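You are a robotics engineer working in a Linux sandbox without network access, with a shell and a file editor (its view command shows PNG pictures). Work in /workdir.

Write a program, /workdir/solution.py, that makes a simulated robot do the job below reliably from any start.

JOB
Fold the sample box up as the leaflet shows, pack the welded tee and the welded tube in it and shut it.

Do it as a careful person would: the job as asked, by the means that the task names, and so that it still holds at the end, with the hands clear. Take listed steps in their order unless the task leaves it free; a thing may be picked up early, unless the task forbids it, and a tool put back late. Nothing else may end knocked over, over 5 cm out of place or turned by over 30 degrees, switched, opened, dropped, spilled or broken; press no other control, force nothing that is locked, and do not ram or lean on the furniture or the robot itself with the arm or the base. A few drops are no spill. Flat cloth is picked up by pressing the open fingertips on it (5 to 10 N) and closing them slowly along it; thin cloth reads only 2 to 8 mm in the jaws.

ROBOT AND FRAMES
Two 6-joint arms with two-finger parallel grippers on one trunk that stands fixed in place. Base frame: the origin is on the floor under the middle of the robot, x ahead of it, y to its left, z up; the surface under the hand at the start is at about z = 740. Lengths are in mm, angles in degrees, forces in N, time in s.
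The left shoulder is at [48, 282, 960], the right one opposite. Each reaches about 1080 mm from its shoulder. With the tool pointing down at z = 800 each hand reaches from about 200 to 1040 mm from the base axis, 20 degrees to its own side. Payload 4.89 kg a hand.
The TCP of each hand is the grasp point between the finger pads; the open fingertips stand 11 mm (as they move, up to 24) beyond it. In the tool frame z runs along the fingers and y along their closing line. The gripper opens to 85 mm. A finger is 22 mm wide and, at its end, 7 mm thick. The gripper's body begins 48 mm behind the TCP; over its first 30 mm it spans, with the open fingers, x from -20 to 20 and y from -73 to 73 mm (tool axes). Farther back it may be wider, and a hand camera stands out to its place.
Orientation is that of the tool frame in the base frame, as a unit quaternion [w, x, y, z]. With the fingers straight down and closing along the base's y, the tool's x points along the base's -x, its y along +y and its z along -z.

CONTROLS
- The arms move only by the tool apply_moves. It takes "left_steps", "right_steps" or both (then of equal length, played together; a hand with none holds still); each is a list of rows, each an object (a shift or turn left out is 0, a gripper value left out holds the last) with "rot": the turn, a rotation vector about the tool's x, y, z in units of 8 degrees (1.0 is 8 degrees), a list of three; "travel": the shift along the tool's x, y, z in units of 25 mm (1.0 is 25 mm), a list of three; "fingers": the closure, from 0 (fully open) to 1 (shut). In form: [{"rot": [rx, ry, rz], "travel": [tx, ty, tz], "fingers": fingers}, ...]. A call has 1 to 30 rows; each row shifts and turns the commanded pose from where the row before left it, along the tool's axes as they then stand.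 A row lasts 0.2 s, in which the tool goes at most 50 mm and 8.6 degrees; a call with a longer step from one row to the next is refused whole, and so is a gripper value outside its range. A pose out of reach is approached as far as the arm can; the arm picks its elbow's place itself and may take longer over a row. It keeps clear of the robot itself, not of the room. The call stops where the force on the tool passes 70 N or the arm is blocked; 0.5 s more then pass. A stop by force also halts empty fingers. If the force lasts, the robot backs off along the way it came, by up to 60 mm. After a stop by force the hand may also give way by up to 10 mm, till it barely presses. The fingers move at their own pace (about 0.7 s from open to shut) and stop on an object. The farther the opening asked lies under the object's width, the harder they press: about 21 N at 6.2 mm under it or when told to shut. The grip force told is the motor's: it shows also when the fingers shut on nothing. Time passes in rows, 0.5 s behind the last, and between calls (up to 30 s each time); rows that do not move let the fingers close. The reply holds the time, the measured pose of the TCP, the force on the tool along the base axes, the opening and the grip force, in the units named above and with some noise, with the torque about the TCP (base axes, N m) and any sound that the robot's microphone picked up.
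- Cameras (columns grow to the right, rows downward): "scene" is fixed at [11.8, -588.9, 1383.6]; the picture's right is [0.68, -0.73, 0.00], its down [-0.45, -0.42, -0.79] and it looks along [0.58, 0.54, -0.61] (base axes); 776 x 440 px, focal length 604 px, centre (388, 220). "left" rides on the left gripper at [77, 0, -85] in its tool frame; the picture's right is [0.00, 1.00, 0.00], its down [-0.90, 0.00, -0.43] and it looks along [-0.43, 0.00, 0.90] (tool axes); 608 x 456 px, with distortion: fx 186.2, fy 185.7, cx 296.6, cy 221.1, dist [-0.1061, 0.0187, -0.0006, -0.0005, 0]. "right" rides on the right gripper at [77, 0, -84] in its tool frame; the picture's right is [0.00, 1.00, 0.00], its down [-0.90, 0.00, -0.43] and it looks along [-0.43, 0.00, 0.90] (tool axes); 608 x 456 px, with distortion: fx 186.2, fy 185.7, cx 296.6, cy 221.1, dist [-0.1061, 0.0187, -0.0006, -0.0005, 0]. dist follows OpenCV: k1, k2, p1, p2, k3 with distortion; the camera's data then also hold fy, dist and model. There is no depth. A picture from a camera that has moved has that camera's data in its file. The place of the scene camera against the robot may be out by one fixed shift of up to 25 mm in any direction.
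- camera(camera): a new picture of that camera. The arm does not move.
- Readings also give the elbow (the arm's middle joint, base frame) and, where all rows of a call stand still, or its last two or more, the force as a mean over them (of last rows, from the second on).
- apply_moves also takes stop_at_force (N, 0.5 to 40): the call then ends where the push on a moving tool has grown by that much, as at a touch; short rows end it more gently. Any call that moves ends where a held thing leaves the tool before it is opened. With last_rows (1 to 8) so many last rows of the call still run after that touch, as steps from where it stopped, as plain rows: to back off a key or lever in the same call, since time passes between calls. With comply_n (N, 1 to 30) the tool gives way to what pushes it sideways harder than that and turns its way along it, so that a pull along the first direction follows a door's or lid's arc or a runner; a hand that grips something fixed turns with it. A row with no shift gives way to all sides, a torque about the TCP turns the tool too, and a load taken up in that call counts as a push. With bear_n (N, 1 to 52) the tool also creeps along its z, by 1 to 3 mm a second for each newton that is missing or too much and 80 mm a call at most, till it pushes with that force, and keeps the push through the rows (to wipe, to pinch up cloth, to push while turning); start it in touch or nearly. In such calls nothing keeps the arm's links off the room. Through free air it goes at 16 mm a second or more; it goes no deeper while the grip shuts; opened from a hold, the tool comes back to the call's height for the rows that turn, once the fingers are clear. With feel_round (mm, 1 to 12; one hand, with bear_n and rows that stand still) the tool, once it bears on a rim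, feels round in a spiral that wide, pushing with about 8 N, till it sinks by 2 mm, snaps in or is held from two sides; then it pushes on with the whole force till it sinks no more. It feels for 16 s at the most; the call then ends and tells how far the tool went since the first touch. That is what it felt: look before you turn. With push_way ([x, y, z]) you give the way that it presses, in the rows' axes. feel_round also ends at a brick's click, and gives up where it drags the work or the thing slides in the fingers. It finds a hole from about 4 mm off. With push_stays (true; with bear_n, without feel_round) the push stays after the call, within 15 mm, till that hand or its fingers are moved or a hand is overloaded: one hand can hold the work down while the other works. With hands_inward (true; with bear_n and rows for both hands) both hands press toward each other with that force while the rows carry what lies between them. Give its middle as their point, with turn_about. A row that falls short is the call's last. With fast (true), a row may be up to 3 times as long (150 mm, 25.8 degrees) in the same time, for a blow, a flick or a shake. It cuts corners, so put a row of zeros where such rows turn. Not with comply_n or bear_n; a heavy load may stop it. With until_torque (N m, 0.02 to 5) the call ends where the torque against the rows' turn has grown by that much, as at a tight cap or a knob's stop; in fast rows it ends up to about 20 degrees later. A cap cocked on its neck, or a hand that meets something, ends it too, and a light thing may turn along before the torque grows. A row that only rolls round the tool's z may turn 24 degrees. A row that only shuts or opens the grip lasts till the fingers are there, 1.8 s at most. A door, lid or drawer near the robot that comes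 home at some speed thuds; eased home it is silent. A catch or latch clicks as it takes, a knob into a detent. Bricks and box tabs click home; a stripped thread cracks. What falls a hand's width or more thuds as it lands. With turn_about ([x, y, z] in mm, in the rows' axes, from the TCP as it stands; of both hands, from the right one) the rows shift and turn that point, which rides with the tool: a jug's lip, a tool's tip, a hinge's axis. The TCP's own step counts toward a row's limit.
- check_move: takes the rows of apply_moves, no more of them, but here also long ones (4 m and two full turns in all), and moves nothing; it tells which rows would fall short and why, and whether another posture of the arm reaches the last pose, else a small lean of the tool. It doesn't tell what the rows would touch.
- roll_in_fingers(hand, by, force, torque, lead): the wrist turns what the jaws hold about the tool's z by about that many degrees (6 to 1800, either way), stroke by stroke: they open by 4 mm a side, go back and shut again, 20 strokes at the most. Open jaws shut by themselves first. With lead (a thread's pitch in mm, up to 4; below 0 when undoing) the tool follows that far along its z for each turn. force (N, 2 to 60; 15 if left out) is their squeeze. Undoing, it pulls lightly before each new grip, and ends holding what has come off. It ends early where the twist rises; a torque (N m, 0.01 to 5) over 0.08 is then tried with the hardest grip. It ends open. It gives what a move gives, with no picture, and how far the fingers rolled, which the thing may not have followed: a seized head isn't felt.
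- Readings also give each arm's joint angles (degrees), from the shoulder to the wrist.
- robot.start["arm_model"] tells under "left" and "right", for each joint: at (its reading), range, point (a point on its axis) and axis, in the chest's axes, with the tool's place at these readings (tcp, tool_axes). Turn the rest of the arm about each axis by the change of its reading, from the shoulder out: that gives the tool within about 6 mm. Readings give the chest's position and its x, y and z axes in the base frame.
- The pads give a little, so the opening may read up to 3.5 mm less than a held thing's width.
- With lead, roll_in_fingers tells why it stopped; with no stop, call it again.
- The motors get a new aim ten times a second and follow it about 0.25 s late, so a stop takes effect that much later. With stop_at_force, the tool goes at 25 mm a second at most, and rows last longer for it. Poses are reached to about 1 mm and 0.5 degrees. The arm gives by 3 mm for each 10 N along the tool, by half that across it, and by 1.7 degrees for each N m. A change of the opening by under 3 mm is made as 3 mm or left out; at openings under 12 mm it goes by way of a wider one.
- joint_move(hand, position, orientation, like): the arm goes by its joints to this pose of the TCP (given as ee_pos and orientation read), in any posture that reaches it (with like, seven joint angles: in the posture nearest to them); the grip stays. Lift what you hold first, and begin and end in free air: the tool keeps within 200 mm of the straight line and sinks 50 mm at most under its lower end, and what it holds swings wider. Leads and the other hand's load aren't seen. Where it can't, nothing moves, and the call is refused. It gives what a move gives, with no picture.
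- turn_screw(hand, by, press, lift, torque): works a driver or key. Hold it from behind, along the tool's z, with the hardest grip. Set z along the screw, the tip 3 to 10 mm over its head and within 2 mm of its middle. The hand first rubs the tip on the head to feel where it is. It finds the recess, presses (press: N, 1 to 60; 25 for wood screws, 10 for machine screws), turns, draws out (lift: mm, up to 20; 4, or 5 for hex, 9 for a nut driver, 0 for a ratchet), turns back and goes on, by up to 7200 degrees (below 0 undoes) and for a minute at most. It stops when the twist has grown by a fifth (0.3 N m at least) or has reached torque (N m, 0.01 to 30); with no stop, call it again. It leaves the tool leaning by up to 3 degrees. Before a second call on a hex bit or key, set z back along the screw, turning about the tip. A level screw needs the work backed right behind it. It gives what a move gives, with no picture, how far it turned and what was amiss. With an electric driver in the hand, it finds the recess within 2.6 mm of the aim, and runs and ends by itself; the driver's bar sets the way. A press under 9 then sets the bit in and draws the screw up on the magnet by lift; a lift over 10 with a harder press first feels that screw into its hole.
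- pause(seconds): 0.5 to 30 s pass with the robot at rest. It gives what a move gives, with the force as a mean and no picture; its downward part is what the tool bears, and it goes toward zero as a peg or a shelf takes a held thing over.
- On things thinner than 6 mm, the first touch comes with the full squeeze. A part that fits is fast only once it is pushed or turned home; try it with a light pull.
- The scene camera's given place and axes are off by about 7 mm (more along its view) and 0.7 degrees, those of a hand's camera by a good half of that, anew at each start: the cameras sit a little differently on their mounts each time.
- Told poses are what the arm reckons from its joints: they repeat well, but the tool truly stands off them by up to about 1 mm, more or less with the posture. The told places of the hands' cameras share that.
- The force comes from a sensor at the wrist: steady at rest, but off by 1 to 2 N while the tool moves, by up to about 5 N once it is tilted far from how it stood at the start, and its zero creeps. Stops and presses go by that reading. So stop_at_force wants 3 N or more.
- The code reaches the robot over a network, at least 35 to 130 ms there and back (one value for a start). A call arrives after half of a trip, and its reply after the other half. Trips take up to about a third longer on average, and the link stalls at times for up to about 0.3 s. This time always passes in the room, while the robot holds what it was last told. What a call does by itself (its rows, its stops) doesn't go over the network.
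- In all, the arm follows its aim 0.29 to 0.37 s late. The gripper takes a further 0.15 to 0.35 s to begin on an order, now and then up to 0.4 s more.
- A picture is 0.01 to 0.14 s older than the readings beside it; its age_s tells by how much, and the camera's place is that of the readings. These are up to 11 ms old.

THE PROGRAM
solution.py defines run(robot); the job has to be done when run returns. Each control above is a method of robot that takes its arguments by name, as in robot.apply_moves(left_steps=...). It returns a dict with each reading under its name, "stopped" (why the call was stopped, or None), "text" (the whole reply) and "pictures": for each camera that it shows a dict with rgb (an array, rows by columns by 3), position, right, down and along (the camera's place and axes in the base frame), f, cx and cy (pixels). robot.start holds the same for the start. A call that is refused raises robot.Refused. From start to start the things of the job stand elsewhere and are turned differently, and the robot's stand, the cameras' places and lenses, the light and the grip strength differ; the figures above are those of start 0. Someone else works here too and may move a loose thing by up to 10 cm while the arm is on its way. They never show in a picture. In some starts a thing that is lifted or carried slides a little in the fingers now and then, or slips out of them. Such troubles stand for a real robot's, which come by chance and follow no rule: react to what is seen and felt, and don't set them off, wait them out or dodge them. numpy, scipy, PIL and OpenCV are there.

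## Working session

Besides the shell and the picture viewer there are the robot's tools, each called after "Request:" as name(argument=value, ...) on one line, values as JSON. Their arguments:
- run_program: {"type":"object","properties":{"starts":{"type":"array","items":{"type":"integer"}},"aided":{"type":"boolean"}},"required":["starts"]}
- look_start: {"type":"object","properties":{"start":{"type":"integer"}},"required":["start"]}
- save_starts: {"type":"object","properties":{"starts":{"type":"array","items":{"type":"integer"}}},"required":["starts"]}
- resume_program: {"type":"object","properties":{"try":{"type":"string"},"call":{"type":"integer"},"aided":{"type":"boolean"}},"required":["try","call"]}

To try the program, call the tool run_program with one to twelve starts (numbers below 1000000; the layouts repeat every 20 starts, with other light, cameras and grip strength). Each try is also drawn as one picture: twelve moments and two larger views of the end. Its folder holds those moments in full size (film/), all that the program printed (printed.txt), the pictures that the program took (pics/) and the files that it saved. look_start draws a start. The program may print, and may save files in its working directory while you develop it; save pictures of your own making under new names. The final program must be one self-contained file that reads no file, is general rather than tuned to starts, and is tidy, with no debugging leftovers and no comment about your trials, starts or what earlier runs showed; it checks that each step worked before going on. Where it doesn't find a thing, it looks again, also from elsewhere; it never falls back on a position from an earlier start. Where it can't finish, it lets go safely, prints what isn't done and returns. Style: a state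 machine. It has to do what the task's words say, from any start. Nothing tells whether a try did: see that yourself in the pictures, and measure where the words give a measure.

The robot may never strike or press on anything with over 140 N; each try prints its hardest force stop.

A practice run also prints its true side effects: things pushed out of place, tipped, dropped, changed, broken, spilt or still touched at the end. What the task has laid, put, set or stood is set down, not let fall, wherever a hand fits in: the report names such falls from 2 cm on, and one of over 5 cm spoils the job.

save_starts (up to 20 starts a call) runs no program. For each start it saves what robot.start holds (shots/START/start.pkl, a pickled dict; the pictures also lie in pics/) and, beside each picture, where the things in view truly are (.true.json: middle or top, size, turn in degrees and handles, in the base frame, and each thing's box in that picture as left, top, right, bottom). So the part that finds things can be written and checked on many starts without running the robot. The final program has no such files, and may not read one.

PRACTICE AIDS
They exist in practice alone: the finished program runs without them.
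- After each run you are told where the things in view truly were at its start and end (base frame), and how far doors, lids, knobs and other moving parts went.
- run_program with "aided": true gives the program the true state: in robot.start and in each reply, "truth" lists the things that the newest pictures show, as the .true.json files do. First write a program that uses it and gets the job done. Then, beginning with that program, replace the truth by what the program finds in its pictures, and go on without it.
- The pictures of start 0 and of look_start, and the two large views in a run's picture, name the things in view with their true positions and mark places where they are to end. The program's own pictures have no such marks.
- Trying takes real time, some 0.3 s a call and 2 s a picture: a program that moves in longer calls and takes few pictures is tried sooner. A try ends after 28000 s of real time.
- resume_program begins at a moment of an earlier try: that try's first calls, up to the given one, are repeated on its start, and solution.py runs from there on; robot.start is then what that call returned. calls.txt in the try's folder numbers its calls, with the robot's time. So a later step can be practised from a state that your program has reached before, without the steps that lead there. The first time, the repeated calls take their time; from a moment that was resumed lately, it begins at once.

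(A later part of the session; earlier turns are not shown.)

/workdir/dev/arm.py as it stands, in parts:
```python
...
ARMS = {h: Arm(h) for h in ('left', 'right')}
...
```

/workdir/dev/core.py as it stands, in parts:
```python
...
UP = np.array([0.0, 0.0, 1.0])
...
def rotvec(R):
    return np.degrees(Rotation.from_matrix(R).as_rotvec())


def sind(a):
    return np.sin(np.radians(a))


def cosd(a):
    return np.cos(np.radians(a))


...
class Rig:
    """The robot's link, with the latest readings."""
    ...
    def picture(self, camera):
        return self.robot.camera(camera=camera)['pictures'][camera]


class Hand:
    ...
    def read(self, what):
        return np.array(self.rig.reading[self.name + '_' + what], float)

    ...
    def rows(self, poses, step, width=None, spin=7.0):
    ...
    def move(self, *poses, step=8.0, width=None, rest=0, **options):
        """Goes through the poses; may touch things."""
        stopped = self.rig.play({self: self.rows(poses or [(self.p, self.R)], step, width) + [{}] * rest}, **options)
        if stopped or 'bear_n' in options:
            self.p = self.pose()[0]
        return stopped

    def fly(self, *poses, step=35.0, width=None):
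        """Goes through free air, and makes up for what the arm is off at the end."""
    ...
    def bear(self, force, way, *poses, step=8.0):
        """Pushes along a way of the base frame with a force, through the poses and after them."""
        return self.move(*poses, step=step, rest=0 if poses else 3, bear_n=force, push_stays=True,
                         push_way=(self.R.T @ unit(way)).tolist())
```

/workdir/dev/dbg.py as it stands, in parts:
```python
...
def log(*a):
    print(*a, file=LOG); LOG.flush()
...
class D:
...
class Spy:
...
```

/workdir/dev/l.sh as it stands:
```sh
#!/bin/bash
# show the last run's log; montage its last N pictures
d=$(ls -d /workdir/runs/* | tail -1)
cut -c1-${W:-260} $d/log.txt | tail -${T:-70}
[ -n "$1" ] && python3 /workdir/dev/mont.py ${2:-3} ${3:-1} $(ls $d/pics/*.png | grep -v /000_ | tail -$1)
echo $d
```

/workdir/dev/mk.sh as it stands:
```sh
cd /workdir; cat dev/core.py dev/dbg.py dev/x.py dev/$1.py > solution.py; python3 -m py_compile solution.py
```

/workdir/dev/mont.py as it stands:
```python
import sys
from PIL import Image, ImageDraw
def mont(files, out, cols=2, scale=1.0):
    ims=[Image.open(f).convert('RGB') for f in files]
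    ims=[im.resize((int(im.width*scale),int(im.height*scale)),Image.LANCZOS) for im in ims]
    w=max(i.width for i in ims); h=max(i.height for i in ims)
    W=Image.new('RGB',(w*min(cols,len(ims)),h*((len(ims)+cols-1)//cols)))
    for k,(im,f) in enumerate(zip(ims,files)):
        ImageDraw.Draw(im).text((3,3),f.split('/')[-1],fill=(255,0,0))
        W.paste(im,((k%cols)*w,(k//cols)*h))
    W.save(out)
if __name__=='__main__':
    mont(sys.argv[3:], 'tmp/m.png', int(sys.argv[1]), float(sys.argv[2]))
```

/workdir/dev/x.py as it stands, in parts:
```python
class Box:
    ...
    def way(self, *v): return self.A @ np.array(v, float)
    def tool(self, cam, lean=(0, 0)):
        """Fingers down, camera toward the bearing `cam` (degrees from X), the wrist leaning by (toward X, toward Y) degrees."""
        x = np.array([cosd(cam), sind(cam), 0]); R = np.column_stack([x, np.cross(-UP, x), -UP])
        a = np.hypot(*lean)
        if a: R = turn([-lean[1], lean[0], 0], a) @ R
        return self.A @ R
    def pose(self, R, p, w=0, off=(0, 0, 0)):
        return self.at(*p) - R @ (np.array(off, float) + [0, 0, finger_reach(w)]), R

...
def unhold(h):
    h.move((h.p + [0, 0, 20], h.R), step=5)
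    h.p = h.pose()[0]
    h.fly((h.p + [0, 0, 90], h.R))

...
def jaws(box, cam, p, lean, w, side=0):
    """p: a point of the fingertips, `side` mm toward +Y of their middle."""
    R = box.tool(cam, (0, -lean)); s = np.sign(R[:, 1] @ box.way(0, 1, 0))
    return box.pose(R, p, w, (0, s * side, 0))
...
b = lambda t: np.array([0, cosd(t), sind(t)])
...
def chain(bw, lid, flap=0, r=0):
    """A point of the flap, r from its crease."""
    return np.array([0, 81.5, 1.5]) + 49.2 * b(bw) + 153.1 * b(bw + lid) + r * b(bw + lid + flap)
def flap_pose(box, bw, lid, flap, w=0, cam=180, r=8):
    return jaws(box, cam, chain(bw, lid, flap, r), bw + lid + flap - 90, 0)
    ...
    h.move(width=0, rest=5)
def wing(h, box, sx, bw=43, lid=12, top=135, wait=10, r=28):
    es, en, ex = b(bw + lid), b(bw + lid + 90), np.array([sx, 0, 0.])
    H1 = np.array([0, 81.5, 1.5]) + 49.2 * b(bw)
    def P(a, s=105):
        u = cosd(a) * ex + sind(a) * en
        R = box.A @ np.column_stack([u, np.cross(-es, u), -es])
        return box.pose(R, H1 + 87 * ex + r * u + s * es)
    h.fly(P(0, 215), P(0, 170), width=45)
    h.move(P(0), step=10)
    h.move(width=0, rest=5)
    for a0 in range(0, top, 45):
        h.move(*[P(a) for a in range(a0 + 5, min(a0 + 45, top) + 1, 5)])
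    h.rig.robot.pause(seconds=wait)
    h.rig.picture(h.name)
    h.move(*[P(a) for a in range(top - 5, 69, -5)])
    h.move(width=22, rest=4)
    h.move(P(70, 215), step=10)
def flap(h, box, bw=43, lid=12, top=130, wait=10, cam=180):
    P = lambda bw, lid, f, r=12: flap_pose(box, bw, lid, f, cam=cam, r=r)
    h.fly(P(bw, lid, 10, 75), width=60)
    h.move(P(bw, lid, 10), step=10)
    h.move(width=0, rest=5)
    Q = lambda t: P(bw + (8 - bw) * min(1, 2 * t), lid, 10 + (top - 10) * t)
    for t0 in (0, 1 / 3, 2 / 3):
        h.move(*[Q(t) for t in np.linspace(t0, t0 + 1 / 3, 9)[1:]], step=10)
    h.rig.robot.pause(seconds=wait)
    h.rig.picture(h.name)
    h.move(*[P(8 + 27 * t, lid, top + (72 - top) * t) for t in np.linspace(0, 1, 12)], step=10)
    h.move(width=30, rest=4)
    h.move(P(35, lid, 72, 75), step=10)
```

```bash
cd /workdir; dev/l.sh 4 2 1
```

```text
start BW=43 FW=89 in=91 lbe=86 LS=89 lid=12 flap=10 rbe=86 RS=89 @497,70,741/0/0 top=88 tee@471,-298,750/55/0 tube@393,436,750/-96/0
#1 411s l tip -116 216 176 F 0 -0 0 w45 oF -1 -0 38 |  
#2 413s l tip -115 179 123 F 0 -0 0 w45 oF -1 -0 39 |  
#3 416s l tip -115 177 121 F 2 -0 0 w3 oF -1 -0 39 |  
#4 419s l tip -107 161 132 F 0 1 1 w3 oF -1 -0 39 | LW=44 
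#5 421s l tip -87 154 137 F -0 0 2 w3 oF -1 -0 39 | LW=89 
#6 424s l tip -71 163 133 F -8 6 5 w7 oF -0 -2 39 | BW=52 LW=124 lid=-5 flap=-18 
#7 pause | lid=-6 @498,69,741/1/0
#8 cam left | rfe=90
#9 438s l tip -97 157 136 F -5 2 1 w4 oF -0 -2 38 | BW=50 LW=71 lid=-1 flap=-2 @499,70,741/0/0 
#10 441s l tip -97 158 136 F 0 -1 0 w22 oF -0 -1 38 | BW=42 
#11 444s l tip -97 219 226 F -1 -1 0 w22 oF -0 -1 38 |  
#12 448s l tip 114 217 177 F 0 -0 -0 w45 oF -0 -1 38 |  
#13 451s l tip 115 179 123 F -0 -0 0 w45 oF 0 -1 38 | BW=40 
#14 453s l tip 114 178 121 F -0 -0 0 w0 oF 0 -1 38 |  
#15 456s l tip 107 161 133 F -0 -0 0 w0 oF 0 -1 38 |  
#16 458s l tip 88 155 137 F 0 -1 0 w0 oF -0 -1 38 |  
#17 461s l tip 68 162 132 F 0 -0 -0 w0 oF -0 -1 39 |  
#18 pause | 
#19 cam left | lfe=90
#20 475s l tip 97 157 136 F -1 -1 0 w0 oF 0 -0 38 |  
#21 478s l tip 96 156 136 F -0 -1 0 w22 oF 0 -0 38 |  
#22 481s l tip 96 220 226 F 0 -0 0 w22 oF 0 -0 38 |  
#23 485s l tip -0 240 234 F -0 -1 0 w60 oF -0 0 39 |  
#24 487s l tip 0 213 176 F -0 -0 0 w60 oF -0 0 38 |  
#25 490s l tip 0 211 172 F -0 -1 0 w0 oF 0 -0 38 |  
#26 492s l tip -0 260 111 F -0 -1 0 w0 oF 0 0 38 | BW=31 rbe=84 
#27 494s l tip -0 270 73 F -0 1 -1 w0 oF 0 1 38 | BW=22 lid=-3 
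#28 497s l tip 0 264 67 F 0 2 -2 w0 oF 0 -0 38 | BW=21 
#29 pause | 
#31 511s l tip -0 221 153 F -0 -0 -1 w0 oF 0 0 38 | BW=22 
#32 513s l tip 0 221 154 F -0 0 -1 w30 oF 0 0 38 |  
#33 515s l tip -0 190 209 F -0 0 -1 w30 oF 1 0 38 |  
/workdir/runs/031_start1
```

```bash
cd /workdir
cat >> dev/x.py <<'E'
def die(h, box, sx, bw, lid, wait=10, lean=15, wend=0):
    es, en, ex = b(bw + lid), b(bw + lid + 90), np.array([sx, 0, 0.])
    H1 = np.array([0, 81.5, 1.5]) + 49.2 * b(bw)
    z = -(cosd(lean) * es + sind(lean) * ex); u = cosd(lean) * ex - sind(lean) * es
    R = box.A @ np.column_stack([u, np.cross(z, u), z])
    P = lambda x, n, w, s=108: box.pose(R, H1 + (87 + x) * ex + n * en + s * es, w, (-11, 0, 0))
    h.fly(P(40, 8, 40, 200), P(40, 8, 40), width=40)
    h.move(P(0, 8, 40), step=6)
    h.move(P(-8, 10, 40), step=3)
    h.move(width=28, rest=3)
    h.move(P(-20, 8, 28), step=3)
    h.move(width=wend, rest=5)
    h.rig.robot.pause(seconds=wait)
    h.rig.picture(h.name)
    h.move(width=36, rest=4)
    h.move(P(30, 8, 36), step=6)
    h.move(P(30, 8, 36, 200), step=15)
def lidnow():
    return D.T['back wall']['now'], D.T['lid']['now']
E
sed -i 's/def wing(h, box, sx, bw=43, lid=12, top=135, wait=10, r=28)/def wing(h, box, sx, bw=43, lid=12, top=105, wait=3, r=28)/; s/h.fly(P(0, 215), P(0, 170), width=45)/h.fly(P(0, 215), P(0, 170), width=70)/; s/range(top - 5, 69, -5)/range(top - 5, 59, -5)/; s/h.move(P(70, 215), step=10)/h.move(P(60, 215), step=15)/' dev/x.py
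cat > dev/e20.py <<'E'
def run(robot):
    rig = Rig(Spy(robot)); B, F = rig.hands['left'], rig.hands['right']
    box = Box((497, 70.3), -0.1); D.frame = lambda: (box.C, box.A)
    for s in (-1, 1):
        wing(B, box, s, *lidnow())
        die(B, box, s, *lidnow())
    flap(B, box, *lidnow(), top=100, wait=1)
    rig.picture('left')
E
sed -i 's/top + (72 - top) \* t/top + (55 - top) * t/; s/h.move(P(35, lid, 72, 75), step=10)/h.move(P(45, lid, 55, 75), step=10)/; s/P(8 + 27 \* t, lid/P(25 + 20 * t, lid/; s/P(bw + (8 - bw)/P(bw + (25 - bw)/' dev/x.py
dev/mk.sh e20
```

```text
(no output)
```

Request:
resume_program(try="030_start1", call=148, aided=true)

```text
start 1: the program crashed; ended at 439 s after 14 calls; force stops 0; side effects: lab box is still touched; picture: runs/032_start1/film.png
truly, at the start (base frame, mm): sample box middle [491.0, 70.0, 741.0], turned 0.0 degrees; welded tee middle [471.0, -298.0, 750.0], turned 55.0 degrees; sample box inside top [491.0, 72.0, 743.0], turned 0.0 degrees; welded tube middle [393.0, 436.0, 750.0], turned -96.0 degrees; sample box lid flap middle [489.0, 374.0, 741.0], turned to 0.0 degrees (shut 90.0, open 0.0); sample box inner wall middle [492.0, -91.0, 741.0], turned to 0.0 degrees (shut 90.0, open 0.0); sample box wall top middle [492.0, -64.0, 741.0], turned to -0.0 degrees (shut 90.0, open 0.0); sample box right front ear middle [608.0, -36.0, 741.0], turned to -0.0 degrees (shut 90.0, open 0.0); sample box front wall middle [492.0, -36.0, 741.0], turned to -0.0 degrees (shut 90.0, open 0.0); sample box right lid wing middle [596.0, 281.0, 741.0], turned to 0.0 degrees (shut 90.0, open 0.0); sample box lid middle [490.0, 278.0, 741.0], turned to 0.0 degrees (shut 90.0, open 0.0); leaflet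 middle [762.0, 90.0, 873.0], turned -91.0 degrees; sample box right side middle [607.0, 71.0, 741.0], turned to 0.0 degrees (shut 90.0, open 0.0); sample box left front ear middle [376.0, -38.0, 741.0], turned to -0.0 degrees (shut 90.0, open 0.0); sample box left lid wing middle [384.0, 280.0, 741.0], turned to 0.0 degrees (shut 90.0, open 0.0); sample box right back ear middle [606.0, 177.0, 741.0], turned to 0.0 degrees (shut 90.0, open 0.0)
truly, at the end (base frame, mm): sample box middle [497.0, 70.0, 741.0], turned 0.0 degrees; welded tee middle [471.0, -298.0, 750.0], turned 55.0 degrees; sample box inside top [497.0, 72.0, 743.0], turned 0.0 degrees; sample box inner wall middle [497.0, -4.0, 767.0], turned to 91.1 degrees (shut 90.0, open 0.0); sample box front wall middle [497.0, -12.0, 766.0], turned to 89.4 degrees (shut 90.0, open 0.0); sample box wall top middle [497.0, -8.0, 791.0], turned to 88.1 degrees (shut 90.0, open 0.0); sample box left lid wing middle [401.0, 221.0, 849.0], turned to 58.3 degrees (shut 90.0, open 0.0); sample box left front ear middle [435.0, -8.0, 766.0], turned to 89.6 degrees (shut 90.0, open 0.0); sample box left side middle [405.0, 70.0, 766.0], turned to 89.2 degrees (shut 90.0, open 0.0); sample box right side middle [589.0, 70.0, 766.0], turned to 89.3 degrees (shut 90.0, open 0.0); sample box left back ear middle [433.0, 151.0, 766.0], turned to 85.6 degrees (shut 90.0, open 0.0); sample box right back ear middle [562.0, 150.0, 766.0], turned to 85.7 degrees (shut 90.0, open 0.0); sample box back wall middle [497.0, 170.0, 758.0], turned to 42.7 degrees (shut 90.0, open 0.0); sample box lid flap middle [498.0, 286.0, 917.0], turned to 6.2 degrees (shut 90.0, open 0.0); sample box lid middle [497.0, 232.0, 837.0], turned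 to 12.2 degrees (shut 90.0, open 0.0); sample box right lid wing middle [603.0, 234.0, 840.0], turned to -0.0 degrees (shut 90.0, open 0.0)
truly, parts that move: sample box lid flap turns from 90 (shut) to 0 (open) degrees: 0 at the start, -0.7 to 10.3 on the way, 6.2 at the end; sample box inner wall turns from 90 (shut) to 0 (open) degrees: 0 at the start, 0 to 91.1 on the way, 91.1 at the end; sample box wall top turns from 90 (shut) to 0 (open) degrees: -0 at the start, -0 to 88.1 on the way, 88.1 at the end; sample box right front ear turns from 90 (shut) to 0 (open) degrees: -0 at the start, -0 to -0 on the way, -0 at the end; sample box front wall turns from 90 (shut) to 0 (open) degrees: -0 at the start, -0 to 89.4 on the way, 89.4 at the end; sample box right lid wing turns from 90 (shut) to 0 (open) degrees: 0 at the start, 0 to 0 on the way, -0 at the end; sample box lid turns from 90 (shut) to 0 (open) degrees: 0 at the start, 0 to 12.9 on the way, 12.2 at the end; sample box right side turns from 90 (shut) to 0 (open) degrees: 0 at the start, 0 to 89.3 on the way, 89.3 at the end
Traceback (most recent call last):
  File "solution.py", line 391, in run
    die(B, box, s, *lidnow())
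    ~~~^^^^^^^^^^^^^^^^^^^^^^
  File "solution.py", line 373, in die
    h.fly(P(40, 8, 40, 200), P(40, 8, 40), width=40)
    ~~~~~^^^^^^^^^^^^^^^^^^^^^^^^^^^^^^^^^^^^^^^^^^^
  File "solution.py", line 112, in fly
    raise Trouble('the %s arm did not get where it should (%s)' % (self.name, stopped))
<run_path>.Trouble: the left arm did not get where it should (None)
```

```bash
cd /workdir; dev/l.sh 6 3 0.8
```

```text
start BW=43 FW=89 in=91 lbe=86 LS=89 lid=12 flap=10 rbe=86 RS=89 @497,70,741/0/0 top=88 tee@471,-298,750/55/0 tube@393,436,750/-96/0
#1 411s l tip -116 218 182 F -0 -0 0 w70 oF -1 -0 39 |  
#2 413s l tip -116 181 129 F -0 -0 0 w70 oF -1 -0 39 |  
#3 416s l tip -115 176 121 F -2 -0 0 w3 oF -1 -0 39 |  
#4 419s l tip -107 160 133 F 0 -1 -1 w3 oF -1 -0 39 | LW=44 
#5 421s l tip -87 154 137 F 2 -2 -1 w3 oF -1 0 39 | LW=89 
#6 423s l tip -80 155 137 F 3 -1 -1 w3 oF -1 -0 39 | LW=104 flap=-0 
#7 pause | 
#8 cam left | lfe=90
#9 429s l tip -101 157 135 F -1 -3 -2 w3 oF -1 -0 39 | LW=60 flap=6 
#10 431s l tip -101 157 135 F 0 -0 0 w22 oF -1 -0 39 | LW=58 
#11 434s l tip -101 220 226 F 0 -1 -0 w22 oF -1 0 39 |  
#12 437s l tip -137 175 130 F -0 -1 -0 w40 oF -1 1 38 |  
#13 438s l tip -138 175 130 F -0 -1 0 w40 oF -1 0 39 |  
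#14 439s l tip -138 175 130 F 0 -1 0 w40 oF -1 0 39 |  
/workdir/runs/032_start1
```

```bash
cd /workdir; tail -5 runs/032_start1/calls.txt | cut -c1-600; cat dev/arm.py; python3 dev/mont.py 2 1 runs/032_start1/film/11*.png runs/032_start1/pics/*_left.png
```

```text
158 431.2 s apply_moves
159 433.5 s apply_moves
160 436.7 s apply_moves
161 437.7 s apply_moves
162 438.6 s apply_moves
"""Offline model of the two arms: kinematics and rough shapes (as point clouds with radii)."""
import numpy as np, pickle
from scipy.spatial.transform import Rotation as Rot
_d = pickle.load(open('/workdir/shots/0/start.pkl', 'rb'))
AM = _d['arm_model']; CH = np.array([0, 0, 960.])
IDX = [0, 1, 3, 4, 5, 6]
def rotm(a, t):
    K = np.array([[0, -a[2], a[1]], [a[2], 0, -a[0]], [-a[1], a[0], 0]])
    return np.eye(3) + np.sin(t) * K + (1 - np.cos(t)) * K @ K
def seg(a, b, r, n=None):
    a = np.array(a, float); b = np.array(b, float)
    n = n or max(2, int(np.linalg.norm(b - a) / (0.35 * r)) + 1)
    return np.c_[np.linspace(a, b, n), np.full(n, r)]
def reach(w): return np.sqrt(57.15 ** 2 - (w / 2 - 4.9) ** 2) - 32.9
def hand_cloud(w):
    """Tool-frame spheres of the gripper."""
    t = reach(w); out = []
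    for s in (-1, 1):
        for x in (-7.5, 0, 7.5):
            out.append(seg([x, s * (w / 2 + 3.5), t - 3.5], [x, s * (w / 2 + 3.5), t - 36], 3.5, 10))
        for x in (-8, 8):
            out.append(seg([x, s * (w / 2 + 8), t - 40], [x, s * (w / 2 + 20), t - 55], 6, 4))
            ky, kz = 55 + 13 * w / 85, -62 - 22 * w / 85
            out.append(seg([x, s * (w / 2 + 20), t - 55], [x, s * ky, kz], 7, 8))
            out.append(seg([x, s * ky, kz], [x, s * 31, -88], 7, 5))
        for x in (-13.5, 13.5):
            out.append(seg([x, s * (w / 2 + 8), t - 46], [x, s * 13, -80], 6, 9))
    for y in (-18, 0, 18):
        out.append(seg([0, y, -70], [0, y, -90], 21, 3))
    out.append(seg([0, 0, -108], [0, 0, -190], 39, 6))
    out.append(np.array([[83, y, -97, 18.] for y in (-5, 5)])); out.append(seg([40, 0, -120], [80, 0, -100], 9))
    return np.vstack(out)
class Arm:
    def __init__(self, h):
        m = AM[h]; self.h = h
        self.q0 = np.radians(np.array(m['at'])[IDX]); self.lim = np.radians(np.array(m['range'])[IDX])
        self.P = np.array(m['point'])[IDX] + CH; A = np.array(m['axis'])[IDX]
        self.A = A / np.linalg.norm(A, axis=1)[:, None]
        self.tcp = np.array(m['tcp']) + CH; U, _, V = np.linalg.svd(np.array(m['tool_axes']).T); self.R = U @ V
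        P = self.P; lat = P[4] - P[3]; lat /= np.linalg.norm(lat)
        w2 = P[5] + [0, 0, 100]; f = w2 - P[4]; f /= np.linalg.norm(f)
        e = P[2] + 131 * lat
        self.shapes = [(2, seg(P[1], e, 50)), (2, seg(e + 20 * lat, e - 60 * lat, 60)), (3, seg(P[2] - 5 * lat, P[2] + 100 * lat, 58)),
                       (3, seg(P[2], P[3], 40)), (3, seg(P[3] - 20 * lat, P[3] + 60 * lat, 42)),
                       (4, seg(P[3] + 60 * lat, P[4], 40)), (4, seg(P[4] - 22 * f, P[4] + 50 * f, 42)),
                       (5, seg(P[4] + 50 * f, w2, 40)), (5, seg(w2 + [0, 0, 22], w2 - [0, 0, 60], 42))]
    def links(self, q):
        R = np.eye(3); t = np.zeros(3); L = [(R, t)]
        for i in range(6):
            Ri = rotm(self.A[i], q[i] - self.q0[i])
            t = t + R @ (self.P[i] - Ri @ self.P[i]); R = R @ Ri; L.append((R, t))
        return L
    def fk(self, q):
        R, t = self.links(q)[6]
        return R @ self.tcp + t, R @ self.R
    def ik(self, p, R, q=None):
        q = (self.q0 if q is None else q).copy()
        for it in range(200):
            L = self.links(q); Rq, t = L[6]; pc = Rq @ self.tcp + t
            e = np.r_[p - pc, 200 * Rot.from_matrix(R @ (Rq @ self.R).T).as_rotvec()]
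            if np.linalg.norm(e) < 0.05: return q
            J = np.zeros((6, 6))
            for i in range(6):
                a = L[i][0] @ self.A[i]; o = L[i][0] @ self.P[i] + L[i][1]
                J[:, i] = np.r_[np.cross(a, pc - o), 200 * a]
            n = np.linalg.norm(e)
            if n > 40: e *= 40 / n
            q += np.linalg.solve(J.T @ J + 25 * np.eye(6), J.T @ e)
        return None
    def cloud(self, q, w):
        L = self.links(q); out = []
        for k, s in self.shapes:
            out.append(np.c_[s[:, :3] @ L[k][0].T + L[k][1], s[:, 3]])
        p, R = self.fk(q); s = hand_cloud(w)
        return np.vstack(out), np.c_[s[:, :3] @ R.T + p, s[:, 3]]
    def margin(self, q):
        return np.degrees(np.minimum(q - self.lim[:, 0], self.lim[:, 1] - q).min())
ARMS = {h: Arm(h) for h in ('left', 'right')}
def gap(a, b):
    d = np.linalg.norm(a[:, None, :3] - b[None, :, :3], axis=2) - a[:, None, 3] - b[None, :, 3]
    return d.min()
def draw(clouds, polys, out, centre=(480, 0, 900), s=1.0):
    import cv2
    views = [((0, -1, 0), (-1, 0, 0)), ((0, -1, 0), (0, 0, -1)), ((1, 0, 0), (0, 0, -1))]
    W = 640; ims = []
    for u, v in views:
        u = np.array(u, float); v = np.array(v, float); n = np.cross(u, v)
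        im = np.full((W, W, 3), 255, np.uint8); items = []
        pr = lambda p: (int(W / 2 + s * (p - centre) @ u), int(W / 2 + s * (p - centre) @ v))
        for c, col in clouds:
            for r in c: items.append((r[:3] @ n, 'c', r, col))
        for P in polys: items.append((np.mean(P, 0) @ n, 'p', P, (120, 170, 210)))
        for d, k, r, col in sorted(items, key=lambda t: -t[0]):
            if k == 'c':
                cv2.circle(im, pr(r[:3]), int(s * r[3]), col, -1); cv2.circle(im, pr(r[:3]), int(s * r[3]), tuple(int(c * .8) for c in col), 1)
            else:
                pts = np.array([pr(p) for p in r]); cv2.fillPoly(im, [pts], col); cv2.polylines(im, [pts], True, (0, 0, 0))
        ims.append(im)
    cv2.imwrite(out, np.hstack(ims))
```

View /workdir/tmp/m.png

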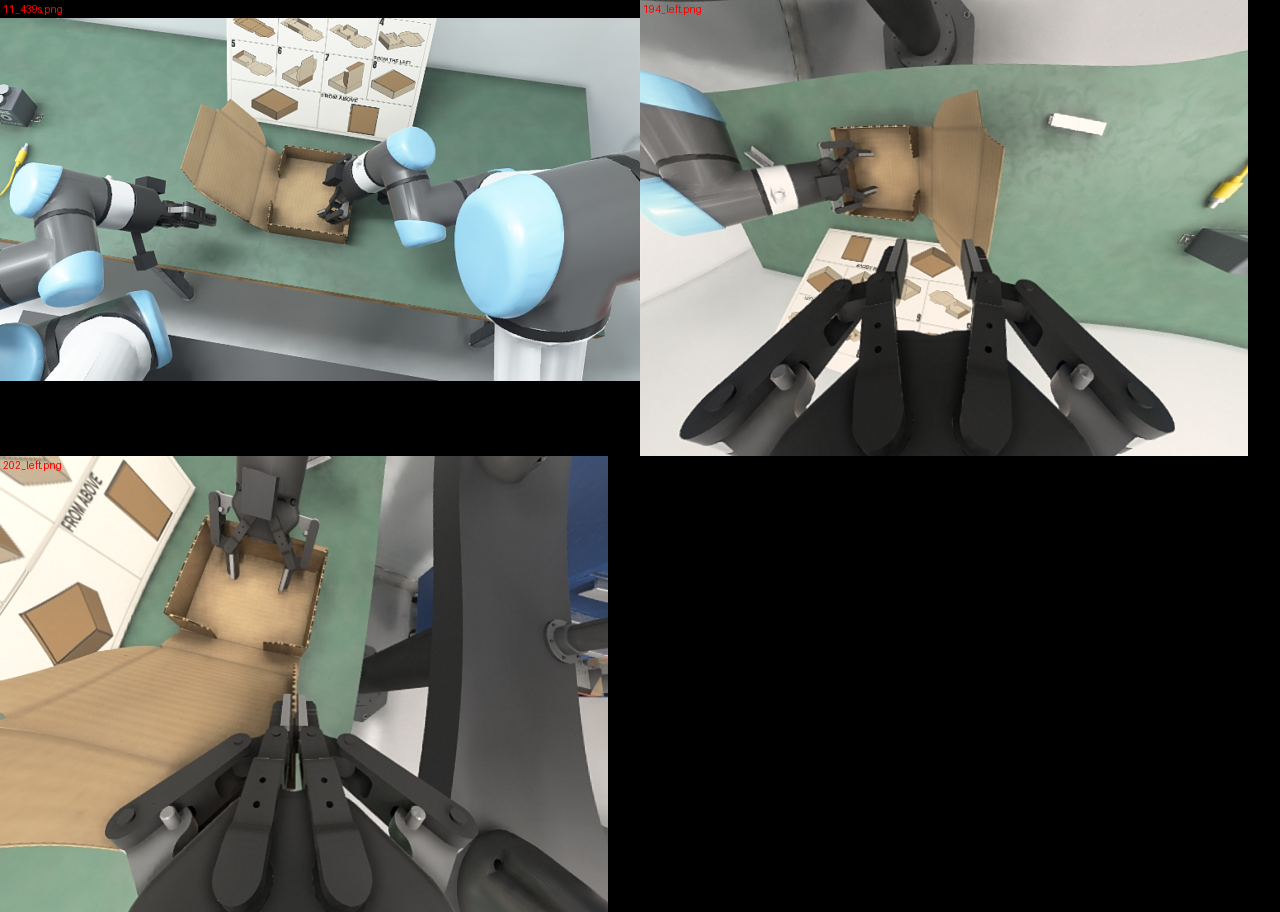

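```bash
cd /workdir; cat > dev/e21.py <<'E'
def run(robot):
    rig = Rig(robot); B, F = rig.hands['left'], rig.hands['right']
    log(B.read('joint angles'), F.read('joint angles'))
    log(robot.start['text'])
    log(robot.start.get('arm_model'))
    box = Box((497, 70.3), -0.1)
    bw, lid, sx, lean = 42.7, 12.2, -1, 15
    es, en, ex = b(bw + lid), b(bw + lid + 90), np.array([sx, 0, 0.])
    H1 = np.array([0, 81.5, 1.5]) + 49.2 * b(bw)
    z = -(cosd(lean) * es + sind(lean) * ex); u = cosd(lean) * ex - sind(lean) * es
    R = box.A @ np.column_stack([u, np.cross(z, u), z])
    P = lambda x, n, w, s=108: box.pose(R, H1 + (87 + x) * ex + n * en + s * es, w, (-11, 0, 0))
    log(P(40, 8, 40)[0] - B.p, rotvec(B.R.T @ R))
    r = robot.check_move(left_steps=B.rows([P(40, 8, 40)], 500, spin=90))
    log(r)
E
dev/mk.sh e21; python3 - <<'E'
import sys; sys.path.insert(0,'/workdir/dev')
from arm import *
for h in ARMS: print(h, np.degrees(ARMS[h].lim).round(), np.degrees(ARMS[h].q0), ARMS[h].P.round(), ARMS[h].A.round(2))
E
```

```text
left [[-170.  170.]
 [ -95.  112.]
 [   2.  164.]
 [ -66.  273.]
 [-170.  170.]
 [-175.  175.]] [ 4.89  8.39 90.6  98.88 89.99  4.99] [[  60.  420.  960.]
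 [  48.  282.  960.]
 [ 121.  408. 1380.]
 [ 507.  375. 1319.]
 [ 496.  248. 1319.]
 [ 596.  240. 1219.]] [[ 0.    0.   -1.  ]
 [ 0.09  1.    0.  ]
 [ 0.09  1.    0.  ]
 [-0.09 -1.    0.  ]
 [ 1.   -0.09 -0.  ]
 [ 0.    0.    1.  ]]
right [[-170.  170.]
 [ -95.  112.]
 [   2.  164.]
 [ -66.  273.]
 [-170.  170.]
 [-175.  175.]] [-6.35  5.   93.95 98.94 90.   -6.35] [[  60. -420.  960.]
 [  75. -283.  960.]
 [  98. -417. 1383.]
 [ 482. -460. 1322.]
 [ 496. -334. 1322.]
 [ 596. -345. 1222.]] [[ 0.    0.    1.  ]
 [ 0.11  0.99  0.  ]
 [ 0.11  0.99  0.  ]
 [-0.11 -0.99  0.  ]
 [-0.99  0.11  0.  ]
 [-0.    0.   -1.  ]]
```

Request:
resume_program(try="032_start1", call=162)

```text
start 1: the program ran to its end; ended at 439 s after 1 calls; force stops 0; side effects: lab box is still touched; picture: runs/033_start1/film.png
truly, at the start (base frame, mm): sample box middle [491.0, 70.0, 741.0], turned 0.0 degrees; welded tee middle [471.0, -298.0, 750.0], turned 55.0 degrees; sample box inside top [491.0, 72.0, 743.0], turned 0.0 degrees; welded tube middle [393.0, 436.0, 750.0], turned -96.0 degrees; sample box lid flap middle [489.0, 374.0, 741.0], turned to 0.0 degrees (shut 90.0, open 0.0); sample box inner wall middle [492.0, -91.0, 741.0], turned to 0.0 degrees (shut 90.0, open 0.0); sample box wall top middle [492.0, -64.0, 741.0], turned to -0.0 degrees (shut 90.0, open 0.0); sample box right front ear middle [608.0, -36.0, 741.0], turned to -0.0 degrees (shut 90.0, open 0.0); sample box front wall middle [492.0, -36.0, 741.0], turned to -0.0 degrees (shut 90.0, open 0.0); sample box right lid wing middle [596.0, 281.0, 741.0], turned to 0.0 degrees (shut 90.0, open 0.0); sample box lid middle [490.0, 278.0, 741.0], turned to 0.0 degrees (shut 90.0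, open 0.0); leaflet middle [762.0, 90.0, 873.0], turned -91.0 degrees; sample box right side middle [607.0, 71.0, 741.0], turned to 0.0 degrees (shut 90.0, open 0.0); sample box left front ear middle [376.0, -38.0, 741.0], turned to -0.0 degrees (shut 90.0, open 0.0); sample box left lid wing middle [384.0, 280.0, 741.0], turned to 0.0 degrees (shut 90.0, open 0.0); sample box right back ear middle [606.0, 177.0, 741.0], turned to 0.0 degrees (shut 90.0, open 0.0)
truly, at the end (base frame, mm): sample box middle [497.0, 70.0, 741.0], turned 0.0 degrees; welded tee middle [471.0, -298.0, 750.0], turned 55.0 degrees; sample box inside top [497.0, 72.0, 743.0], turned 0.0 degrees; welded tube middle [393.0, 436.0, 750.0], turned -96.0 degrees; sample box inner wall middle [497.0, -4.0, 767.0], turned to 91.1 degrees (shut 90.0, open 0.0); sample box front wall middle [497.0, -12.0, 766.0], turned to 89.4 degrees (shut 90.0, open 0.0); sample box wall top middle [497.0, -8.0, 791.0], turned to 88.1 degrees (shut 90.0, open 0.0); sample box left lid wing middle [401.0, 221.0, 849.0], turned to 58.3 degrees (shut 90.0, open 0.0); sample box left side middle [405.0, 70.0, 766.0], turned to 89.2 degrees (shut 90.0, open 0.0); sample box right side middle [589.0, 70.0, 766.0], turned to 89.3 degrees (shut 90.0, open 0.0); sample box left back ear middle [433.0, 151.0, 766.0], turned to 85.6 degrees (shut 90.0, open 0.0); sample box right back ear middle [562.0, 150.0, 766.0], turned to 85.7 degrees (shut 90.0, open 0.0); sample box back wall middle [497.0, 170.0, 758.0], turned to 42.7 degrees (shut 90.0, open 0.0); sample box lid flap middle [498.0, 286.0, 917.0], turned to 6.2 degrees (shut 90.0, open 0.0); sample box lid middle [497.0, 232.0, 837.0], turned to 12.2 degrees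 (shut 90.0, open 0.0); sample box right lid wing middle [603.0, 234.0, 840.0], turned to -0.0 degrees (shut 90.0, open 0.0)
truly, parts that move: sample box lid flap turns from 90 (shut) to 0 (open) degrees: 0 at the start, -0.7 to 10.3 on the way, 6.2 at the end; sample box inner wall turns from 90 (shut) to 0 (open) degrees: 0 at the start, 0 to 91.1 on the way, 91.1 at the end; sample box wall top turns from 90 (shut) to 0 (open) degrees: -0 at the start, -0 to 88.1 on the way, 88.1 at the end; sample box right front ear turns from 90 (shut) to 0 (open) degrees: -0 at the start, -0 to -0 on the way, -0 at the end; sample box front wall turns from 90 (shut) to 0 (open) degrees: -0 at the start, -0 to 89.4 on the way, 89.4 at the end; sample box right lid wing turns from 90 (shut) to 0 (open) degrees: 0 at the start, 0 to 0 on the way, -0 at the end; sample box lid turns from 90 (shut) to 0 (open) degrees: 0 at the start, 0 to 12.9 on the way, 12.2 at the end; sample box right side turns from 90 (shut) to 0 (open) degrees: 0 at the start, 0 to 89.3 on the way, 89.3 at the end
```

```bash
cd /workdir; W=900 dev/l.sh
```

```text
[-28.5 -30.8   0.  159.  125.4  52.  -24.6] [ 24.   37.9   0.  115.  166.5  62.9 -62.9]
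t: 438.6
left_ee_pos: [354.0, 258.1, 887.6]
left_orientation: [0.125, -0.04, 0.945, -0.301]
left_wrist_force: [0.0, -1.0, 0.0]
left_wrist_torque: [0.09, 0.02, 0.08]
left_gripper_width: 40.0
left_grasp_force: 0.1
left_joint angles: [-28.5, -30.8, 0.0, 159.0, 125.4, 52.0, -24.6]
left_elbow: [-127.8, 310.0, 1325.1]
left hand out of reach, approached as far as the arm can: row 1 (row 1: the arm would meet the robot's body; short by 6.0 mm and 0.0 degrees)
right_ee_pos: [496.1, 42.0, 760.4]
right_orientation: [-0.185, 0.684, -0.682, -0.181]
right_wrist_force: [-1.1, 0.5, 38.6]
right_still pressing with: 40
right_wrist_torque: [-0.26, 0.33, 0.05]
right_gripper_width: 73.6
right_grasp_force: 16.4
right_joint angles: [24.0, 37.9, 0.0, 115.0, 166.5, 62.9, -62.9]
right_elbow: [295.9, -306.7, 1295.0]
left joints allow a turn about the tool's z of: [150.0, -200.0]
chest position: [-0.7, -0.2, 960.1]
chest axes: [[1.0, 0.0, 0.0007], [0.0, 1.0, 0.0001], [-0.0007, -0.0001, 1.0]]
{'left': {'at': [-13.53, -1.62, 0.0, 102.39, 100.78, 89.99, -13.53], 'range': [[-170.0, 170.0], [-95.0, 112.0], [0.0, 0.0], [2.0, 164.0], [-66.0, 273.0], [-170.0, 170.0], [-175.0, 175.0]], 'point': [[60.0, 420.0, 0.0], [92.3, 285.8, 0.0], [92.3, 285.8, 0.0], [49.9, 410.4, 424.8], [424.4, 500.5, 351.6], [454.1, 377.0, 351.6], [551.3, 400.4, 251.6]], 'axis': [[0.0, 0.0, -1.0], [-0.234, 0.9722, 0.0], [0.0, 0.0, 0.0], [-0.234, 0.9722, 0.0], [0.234, -0.9722, 0.0], [0.9722, 0.234, 0.0001], [-0.0001, 0.0002, 1.0]], 'slides': [False, False, False, False, False, False, False], 'tcp': [551.3, 400.4, 109.5], 'tool_axes': [[-1.0, 0.0, -0.0001], [0.0, 1.0, -0.0002], [0.0001, -0.0002, -1.0]]}, 'right': {'at': [20.56, 12.09, 0.0, 86.95, 99.09, 90.05, 20.55], 'range': [[-170.0, 170.0], [-95.0, 112.0], [0.0, 0.0], [2.0, 164.0],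 [-66.0, 273.0], [-170.0, 170.0], [-175.0, 175.0]], 'point': [[60.0, -420.0, 0
[-0.05469032 -3.63316929 -4.5445007 ] [-0.20339793  0.13413853  0.1599854 ]
{'stopped': None, 'text': "left hand would fall short: row 1 (row 1: the arm would meet the robot's body; short by 6.0 mm and 0.0 degrees; no clear posture reaches the last pose from here; it does with the tool turned by [-10.0, 7.0, -8.0] degrees about the base axes)", 'left hand would fall short': "row 1 (row 1: the arm would meet the robot's body; short by 6.0 mm and 0.0 degrees; no clear posture reaches the last pose from here; it does with the tool turned by [-10.0, 7.0, -8.0] degrees about the base axes)", 'pictures': {}}
/workdir/runs/033_start1
```

```bash
cd /workdir
cat > dev/e20.py <<'E'
def run(robot):
    rig = Rig(Spy(robot)); B, F = rig.hands['left'], rig.hands['right']
    box = Box((497, 70.3), -0.1); D.frame = lambda: (box.C, box.A)
    B.move(*[flap_pose(box, 90 - 40 * t, 30 + 40 * t, 5) for t in np.linspace(0, 1, 9)], step=10)
    rig.robot.pause(seconds=10)
    B.move(*[flap_pose(box, 50, 70 - 32 * t, 5) for t in np.linspace(0, 1, 9)], step=14)
    B.move(width=60, rest=4)
    B.p = B.pose()[0]
    B.fly((B.p - B.R[:, 2] * 80, B.R))
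    for s in (-1, 1):
        D.quiet = True
        wing(B, box, s, *lidnow())
        D.quiet = False
        die(B, box, s, *lidnow())
    flap(B, box, *lidnow(), top=100, wait=1)
    rig.picture('left')
E
python3 - <<'E'
s=open('/workdir/dev/x.py').read()
i=s.index('def flap(h'); j=s.index('def die(')
s=s[:i]+'''def flap(h, box, bw=43, lid=12, top=130, wait=10, cam=180):
    P = lambda bw, lid, f, r=12: flap_pose(box, bw, lid, f, cam=cam, r=r)
    h.fly(P(bw, lid, 5, 75), width=60)
    h.move(P(bw, lid, 5), step=10)
    h.move(width=0, rest=5)
    Q = lambda t, f: P(bw + (25 - bw) * t, lid + (20 - lid) * t, f)
    for t0 in (0, 1 / 3, 2 / 3):
        h.move(*[Q(t, 5 + (top - 5) * t) for t in np.linspace(t0, t0 + 1 / 3, 9)[1:]], step=10)
    h.rig.robot.pause(seconds=wait)
    h.move(*[Q(1 - 0.8 * t, top + (55 - top) * t) for t in np.linspace(0, 1, 12)], step=10)
    h.move(width=30, rest=4)
    h.move((h.p - 60 * h.R[:, 2], h.R), step=10)
'''+s[j:]
s=s.replace("R = box.A @ np.column_stack([u, np.cross(-es, u), -es])","R = box.A @ np.column_stack([-sx * u, np.cross(-es, -sx * u), -es])")
s=s.replace("R = box.A @ np.column_stack([u, np.cross(z, u), z])","R = box.A @ np.column_stack([-sx * u, np.cross(z, -sx * u), z])").replace("w, (-11, 0, 0))\n    h.fly(P(40","w, (11 * sx, 0, 0))\n    h.fly(P(40")
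open('/workdir/dev/x.py','w').write(s)
E
dev/mk.sh e20
```

```text
(no output)
```

Request:
resume_program(try="030_start1", call=143, aided=true)

```text
start 1: the program ran to its end; ended at 563 s after 62 calls; force stops 0; side effects: lab box is still touched; picture: runs/034_start1/film.png
truly, at the start (base frame, mm): sample box middle [491.0, 70.0, 741.0], turned 0.0 degrees; welded tee middle [471.0, -298.0, 750.0], turned 55.0 degrees; sample box inside top [491.0, 72.0, 743.0], turned 0.0 degrees; welded tube middle [393.0, 436.0, 750.0], turned -96.0 degrees; sample box lid flap middle [489.0, 374.0, 741.0], turned to 0.0 degrees (shut 90.0, open 0.0); sample box inner wall middle [492.0, -91.0, 741.0], turned to 0.0 degrees (shut 90.0, open 0.0); sample box wall top middle [492.0, -64.0, 741.0], turned to -0.0 degrees (shut 90.0, open 0.0); sample box right front ear middle [608.0, -36.0, 741.0], turned to -0.0 degrees (shut 90.0, open 0.0); sample box front wall middle [492.0, -36.0, 741.0], turned to -0.0 degrees (shut 90.0, open 0.0); sample box right lid wing middle [596.0, 281.0, 741.0], turned to 0.0 degrees (shut 90.0, open 0.0); sample box lid middle [490.0, 278.0, 741.0], turned to 0.0 degrees (shut 90.0, open 0.0); leaflet middle [762.0, 90.0, 873.0], turned -91.0 degrees; sample box right side middle [607.0, 71.0, 741.0], turned to 0.0 degrees (shut 90.0, open 0.0); sample box left front ear middle [376.0, -38.0, 741.0], turned to -0.0 degrees (shut 90.0, open 0.0); sample box left lid wing middle [384.0, 280.0, 741.0], turned to 0.0 degrees (shut 90.0, open 0.0); sample box right back ear middle [606.0, 177.0, 741.0], turned to 0.0 degrees (shut 90.0, open 0.0)
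truly, at the end (base frame, mm): sample box middle [499.0, 70.0, 741.0], turned 0.0 degrees; sample box inside top [499.0, 72.0, 743.0], turned 0.0 degrees; welded tube middle [393.0, 436.0, 750.0], turned -96.0 degrees; sample box inner wall middle [499.0, -4.0, 767.0], turned to 91.1 degrees (shut 90.0, open 0.0); sample box front wall middle [499.0, -12.0, 766.0], turned to 89.4 degrees (shut 90.0, open 0.0); sample box wall top middle [499.0, -8.0, 791.0], turned to 88.0 degrees (shut 90.0, open 0.0); sample box lid flap middle [498.0, 212.0, 939.0], turned to 53.6 degrees (shut 90.0, open 0.0); sample box left front ear middle [436.0, -8.0, 766.0], turned to 89.6 degrees (shut 90.0, open 0.0); sample box left side middle [407.0, 70.0, 766.0], turned to 89.2 degrees (shut 90.0, open 0.0); sample box right side middle [591.0, 70.0, 766.0], turned to 89.1 degrees (shut 90.0, open 0.0); sample box left back ear middle [434.0, 150.0, 766.0], turned to 85.6 degrees (shut 90.0, open 0.0); sample box right back ear middle [563.0, 151.0, 766.0], turned to 85.5 degrees (shut 90.0, open 0.0); sample box back wall middle [499.0, 170.0, 758.0], turned to 43.2 degrees (shut 90.0, open 0.0); sample box lid middle [499.0, 206.0, 849.0], turned to 33.0 degrees (shut 90.0, open 0.0); sample box left lid wing middle [416.0, 189.0, 857.0], turned to 103.2 degrees (shut 90.0, open 0.0); sample box right lid wing middle [581.0, 189.0, 857.0], turned to 103.4 degrees (shut 90.0, open 0.0)
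truly, parts that move: sample box lid flap turns from 90 (shut) to 0 (open) degrees: 0 at the start, -5.5 to 99.1 on the way, 53.6 at the end; sample box inner wall turns from 90 (shut) to 0 (open) degrees: 0 at the start, 0 to 91.1 on the way, 91.1 at the end; sample box wall top turns from 90 (shut) to 0 (open) degrees: -0 at the start, -0 to 88.1 on the way, 88 at the end; sample box right front ear turns from 90 (shut) to 0 (open) degrees: -0 at the start, -0 to 89.6 on the way, 89.6 at the end; sample box front wall turns from 90 (shut) to 0 (open) degrees: -0 at the start, -0 to 89.4 on the way, 89.4 at the end; sample box right lid wing turns from 90 (shut) to 0 (open) degrees: 0 at the start, 0 to 172 on the way, 103.4 at the end; sample box lid turns from 90 (shut) to 0 (open) degrees: 0 at the start, 0 to 68.2 on the way, 33 at the end; sample box right side turns from 90 (shut) to 0 (open) degrees: 0 at the start, 0 to 90.2 on the way, 89.1 at the end
```

```bash
cd /workdir; dev/l.sh 6 3 0.8
```

```text
start BW=90 FW=89 in=91 lbe=90 lfe=90 LS=89 lid=30 flap=5 rbe=90 RS=89 @497,70,741/0/0 top=88 tube@393,436,750/-96/0
#1 404s l tip -1 31 179 F -5 0 2 w3 oF -0 -0 38 | BW=52 lbe=87 lid=68 rbe=87 
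#2 pause | @498,70,741/0/0
#3 417s l tip 0 118 199 F 0 1 -1 w3 oF -0 -1 39 | BW=49 lid=39 
#4 420s l tip -0 118 205 F -0 -0 -1 w60 oF -1 -0 39 | flap=9 
#5 421s l tip -1 113 285 F -0 -0 -1 w60 oF -1 -1 39 |  
#12 pause | LW=104 flap=-2 @497,70,741/0/0
#17 449s l tip -138 111 144 F 0 -0 -1 w40 oF -1 0 39 | LW=59 flap=5 @498,70,741/0/0 
#18 451s l tip -98 111 144 F -2 -0 -0 w40 oF -1 0 39 | BW=47 LW=91 
#19 453s l tip -90 110 144 F -4 0 -1 w40 oF -1 0 38 | LW=103 
#20 454s l tip -90 110 143 F -3 -0 -1 w29 oF -1 -0 39 | LW=106 lid=40 
#21 456s l tip -81 111 143 F -2 -1 -2 w28 oF -1 0 38 | LW=122 ['stopped in row 4 (left hand): the held thing left the tool; ']
#22 459s l tip -81 112 144 F -2 2 3 w5 oF -0 0 38 | BW=49 LW=172 
#23 pause | 
#24 cam left | tee@471,-298,750/55/0
#25 473s l tip -81 112 145 F -1 -1 -1 w36 oF -0 -0 38 | LW=121 lid=38 
#26 475s l tip -127 112 144 F -0 -1 -1 w36 oF -0 -0 38 | LW=103 
#27 477s l tip -126 117 236 F -0 -1 -1 w36 oF -0 -0 38 |  
#35 pause | flap=-6 RW=105
#40 507s l tip 139 114 143 F -0 -0 0 w40 oF -1 0 38 | flap=1 RW=59 
#41 509s l tip 99 115 142 F 2 0 -0 w40 oF -1 0 38 | BW=46 RW=91 
#42 510s l tip 91 112 143 F 4 1 -0 w40 oF -0 0 38 | RW=105 
#43 512s l tip 91 112 142 F 3 0 0 w29 oF -1 0 38 | lid=40 RW=108 
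#44 514s l tip 82 114 142 F 1 0 -1 w28 oF -1 -0 38 | RW=124 ['stopped in row 4 (left hand): the held thing left the tool; ']
#45 520s l tip 82 115 142 F 2 3 3 w6 oF -1 -0 38 | BW=48 RW=172 
#46 pause | 
#47 cam left | rfe=90
#48 534s l tip 83 115 144 F 1 -0 0 w36 oF -1 -1 38 | lid=37 RW=122 
#49 536s l tip 127 115 144 F -0 0 0 w36 oF -1 -0 38 | RW=103 
#50 539s l tip 127 122 235 F -0 -0 0 w36 oF -0 -0 38 |  
#51 540s l tip -1 132 270 F 0 -0 -1 w60 oF -1 -1 39 |  
#52 541s l tip -0 133 270 F -0 -0 -1 w60 oF -2 -0 38 |  
#53 544s l tip -0 131 207 F -0 0 0 w60 oF -1 -1 39 |  
#54 546s l tip 0 131 202 F -1 -0 -0 w3 oF -1 -0 38 | flap=6 @499,70,741/0/0 
#55 549s l tip 1 165 189 F -2 -1 -1 w3 oF -1 0 38 | BW=40 lid=31 flap=36 
#56 551s l tip 1 197 168 F -1 -2 -1 w3 oF -1 -0 38 | BW=32 lbe=85 lid=26 flap=68 rbe=84 
#57 553s l tip 0 224 137 F 1 -2 -1 w3 oF -0 -0 39 | BW=25 lid=20 flap=99 
#58 pause | 
#59 558s l tip 1 146 193 F 4 1 -2 w3 oF -1 0 39 | BW=43 lid=33 flap=55 
#60 561s l tip 0 145 193 F -0 1 -1 w30 oF -0 -0 39 | flap=54 
#61 563s l tip 0 106 238 F -0 1 -1 w30 oF -1 0 38 |  
/workdir/runs/034_start1
```

```bash
cd /workdir
cat >> dev/x.py <<'E'
def hold_wall(h, box, force=20, w=68):
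    R = box.tool(-90, (0, -45))
    P = lambda z: box.pose(R, (0, -78.5, z), w, (11, 0, 0))
    h.fly(P(110), P(57), width=w)
    h.bear(force, -UP)
def vee(h, box, cam=180, w=75):
    def P(bw, lid, gap=0):
        p = np.array([0, 81.5, 1.5]) + 49.2 * b(bw) + 68 * b(bw + lid) + (1.5 + gap) * b(bw + lid - 90)
        return jaws(box, cam, p, -40, w, -w / 2 - 4)
    h.fly((P(43, 33, 60)[0] + UP * 150, P(43, 33)[1]), P(43, 33, 60), width=w)
    for a in ((43, 33), (60, 36), (75, 39), (90, 43), (90, 55)):
        h.move(P(*a), step=6)
def vee_lean(box, lean, cam=180, w=75):
    return jaws(box, cam, (0, 84, 36), -lean, w, w / 2)
def tuck(h, box, cam=180, rest=54):
    def P(lid, f, gap=0, r=33):
        return jaws(box, cam, chain(90, lid, f, r) + (1.5 + gap) * b(lid + f), 35, 0, 6.5)
    h.fly((h.p + box.way(0, -40, 40), h.R), P(60, rest, 40), P(60, rest, 8), width=0)
    for lid, f in ((60, rest), (61, 70), (62, 85), (63, 100), (69, 101), (74, 101)):
        h.move(P(lid, f), step=3)
E
cat > dev/e22.py <<'E'
def run(robot):
    rig = Rig(Spy(robot)); B, F = rig.hands['left'], rig.hands['right']
    box = Box((499, 70.3), 0); D.frame = lambda: (box.C, box.A)
    B.fly((B.p + UP * 60, B.R), box.pose(box.tool(180), (0, 250, 280)))
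    unhold(F)
    hold_wall(F, box)
    vee(B, box)
    rig.picture('right')
    F.move((F.p + box.way(0, -10, 10), F.R), step=4); F.p = F.pose()[0]
    B.move(vee_lean(box, 40), step=4)
    tuck(F, box)
    rig.picture('right')
    for lean in (30, 22):
        B.move(vee_lean(box, lean), step=3)
    F.move((F.p + box.way(0, -30, 0), F.R), step=4)
    P = lambda z: jaws(box, 180, (0, -55, z), 20, 0)
    F.fly((F.p + UP * 50, F.R), P(100))
    B.fly((B.p - 100 * B.R[:, 2], B.R))
    F.move(P(60), step=4)
    F.bear(12, -UP)
    rig.robot.pause(seconds=20)
    F.move(P(70), step=3)
    F.fly(P(150))
    rig.robot.pause(seconds=20)
    rig.picture('right'); rig.picture('left')
E
dev/mk.sh e22
```

```text
(no output)
```

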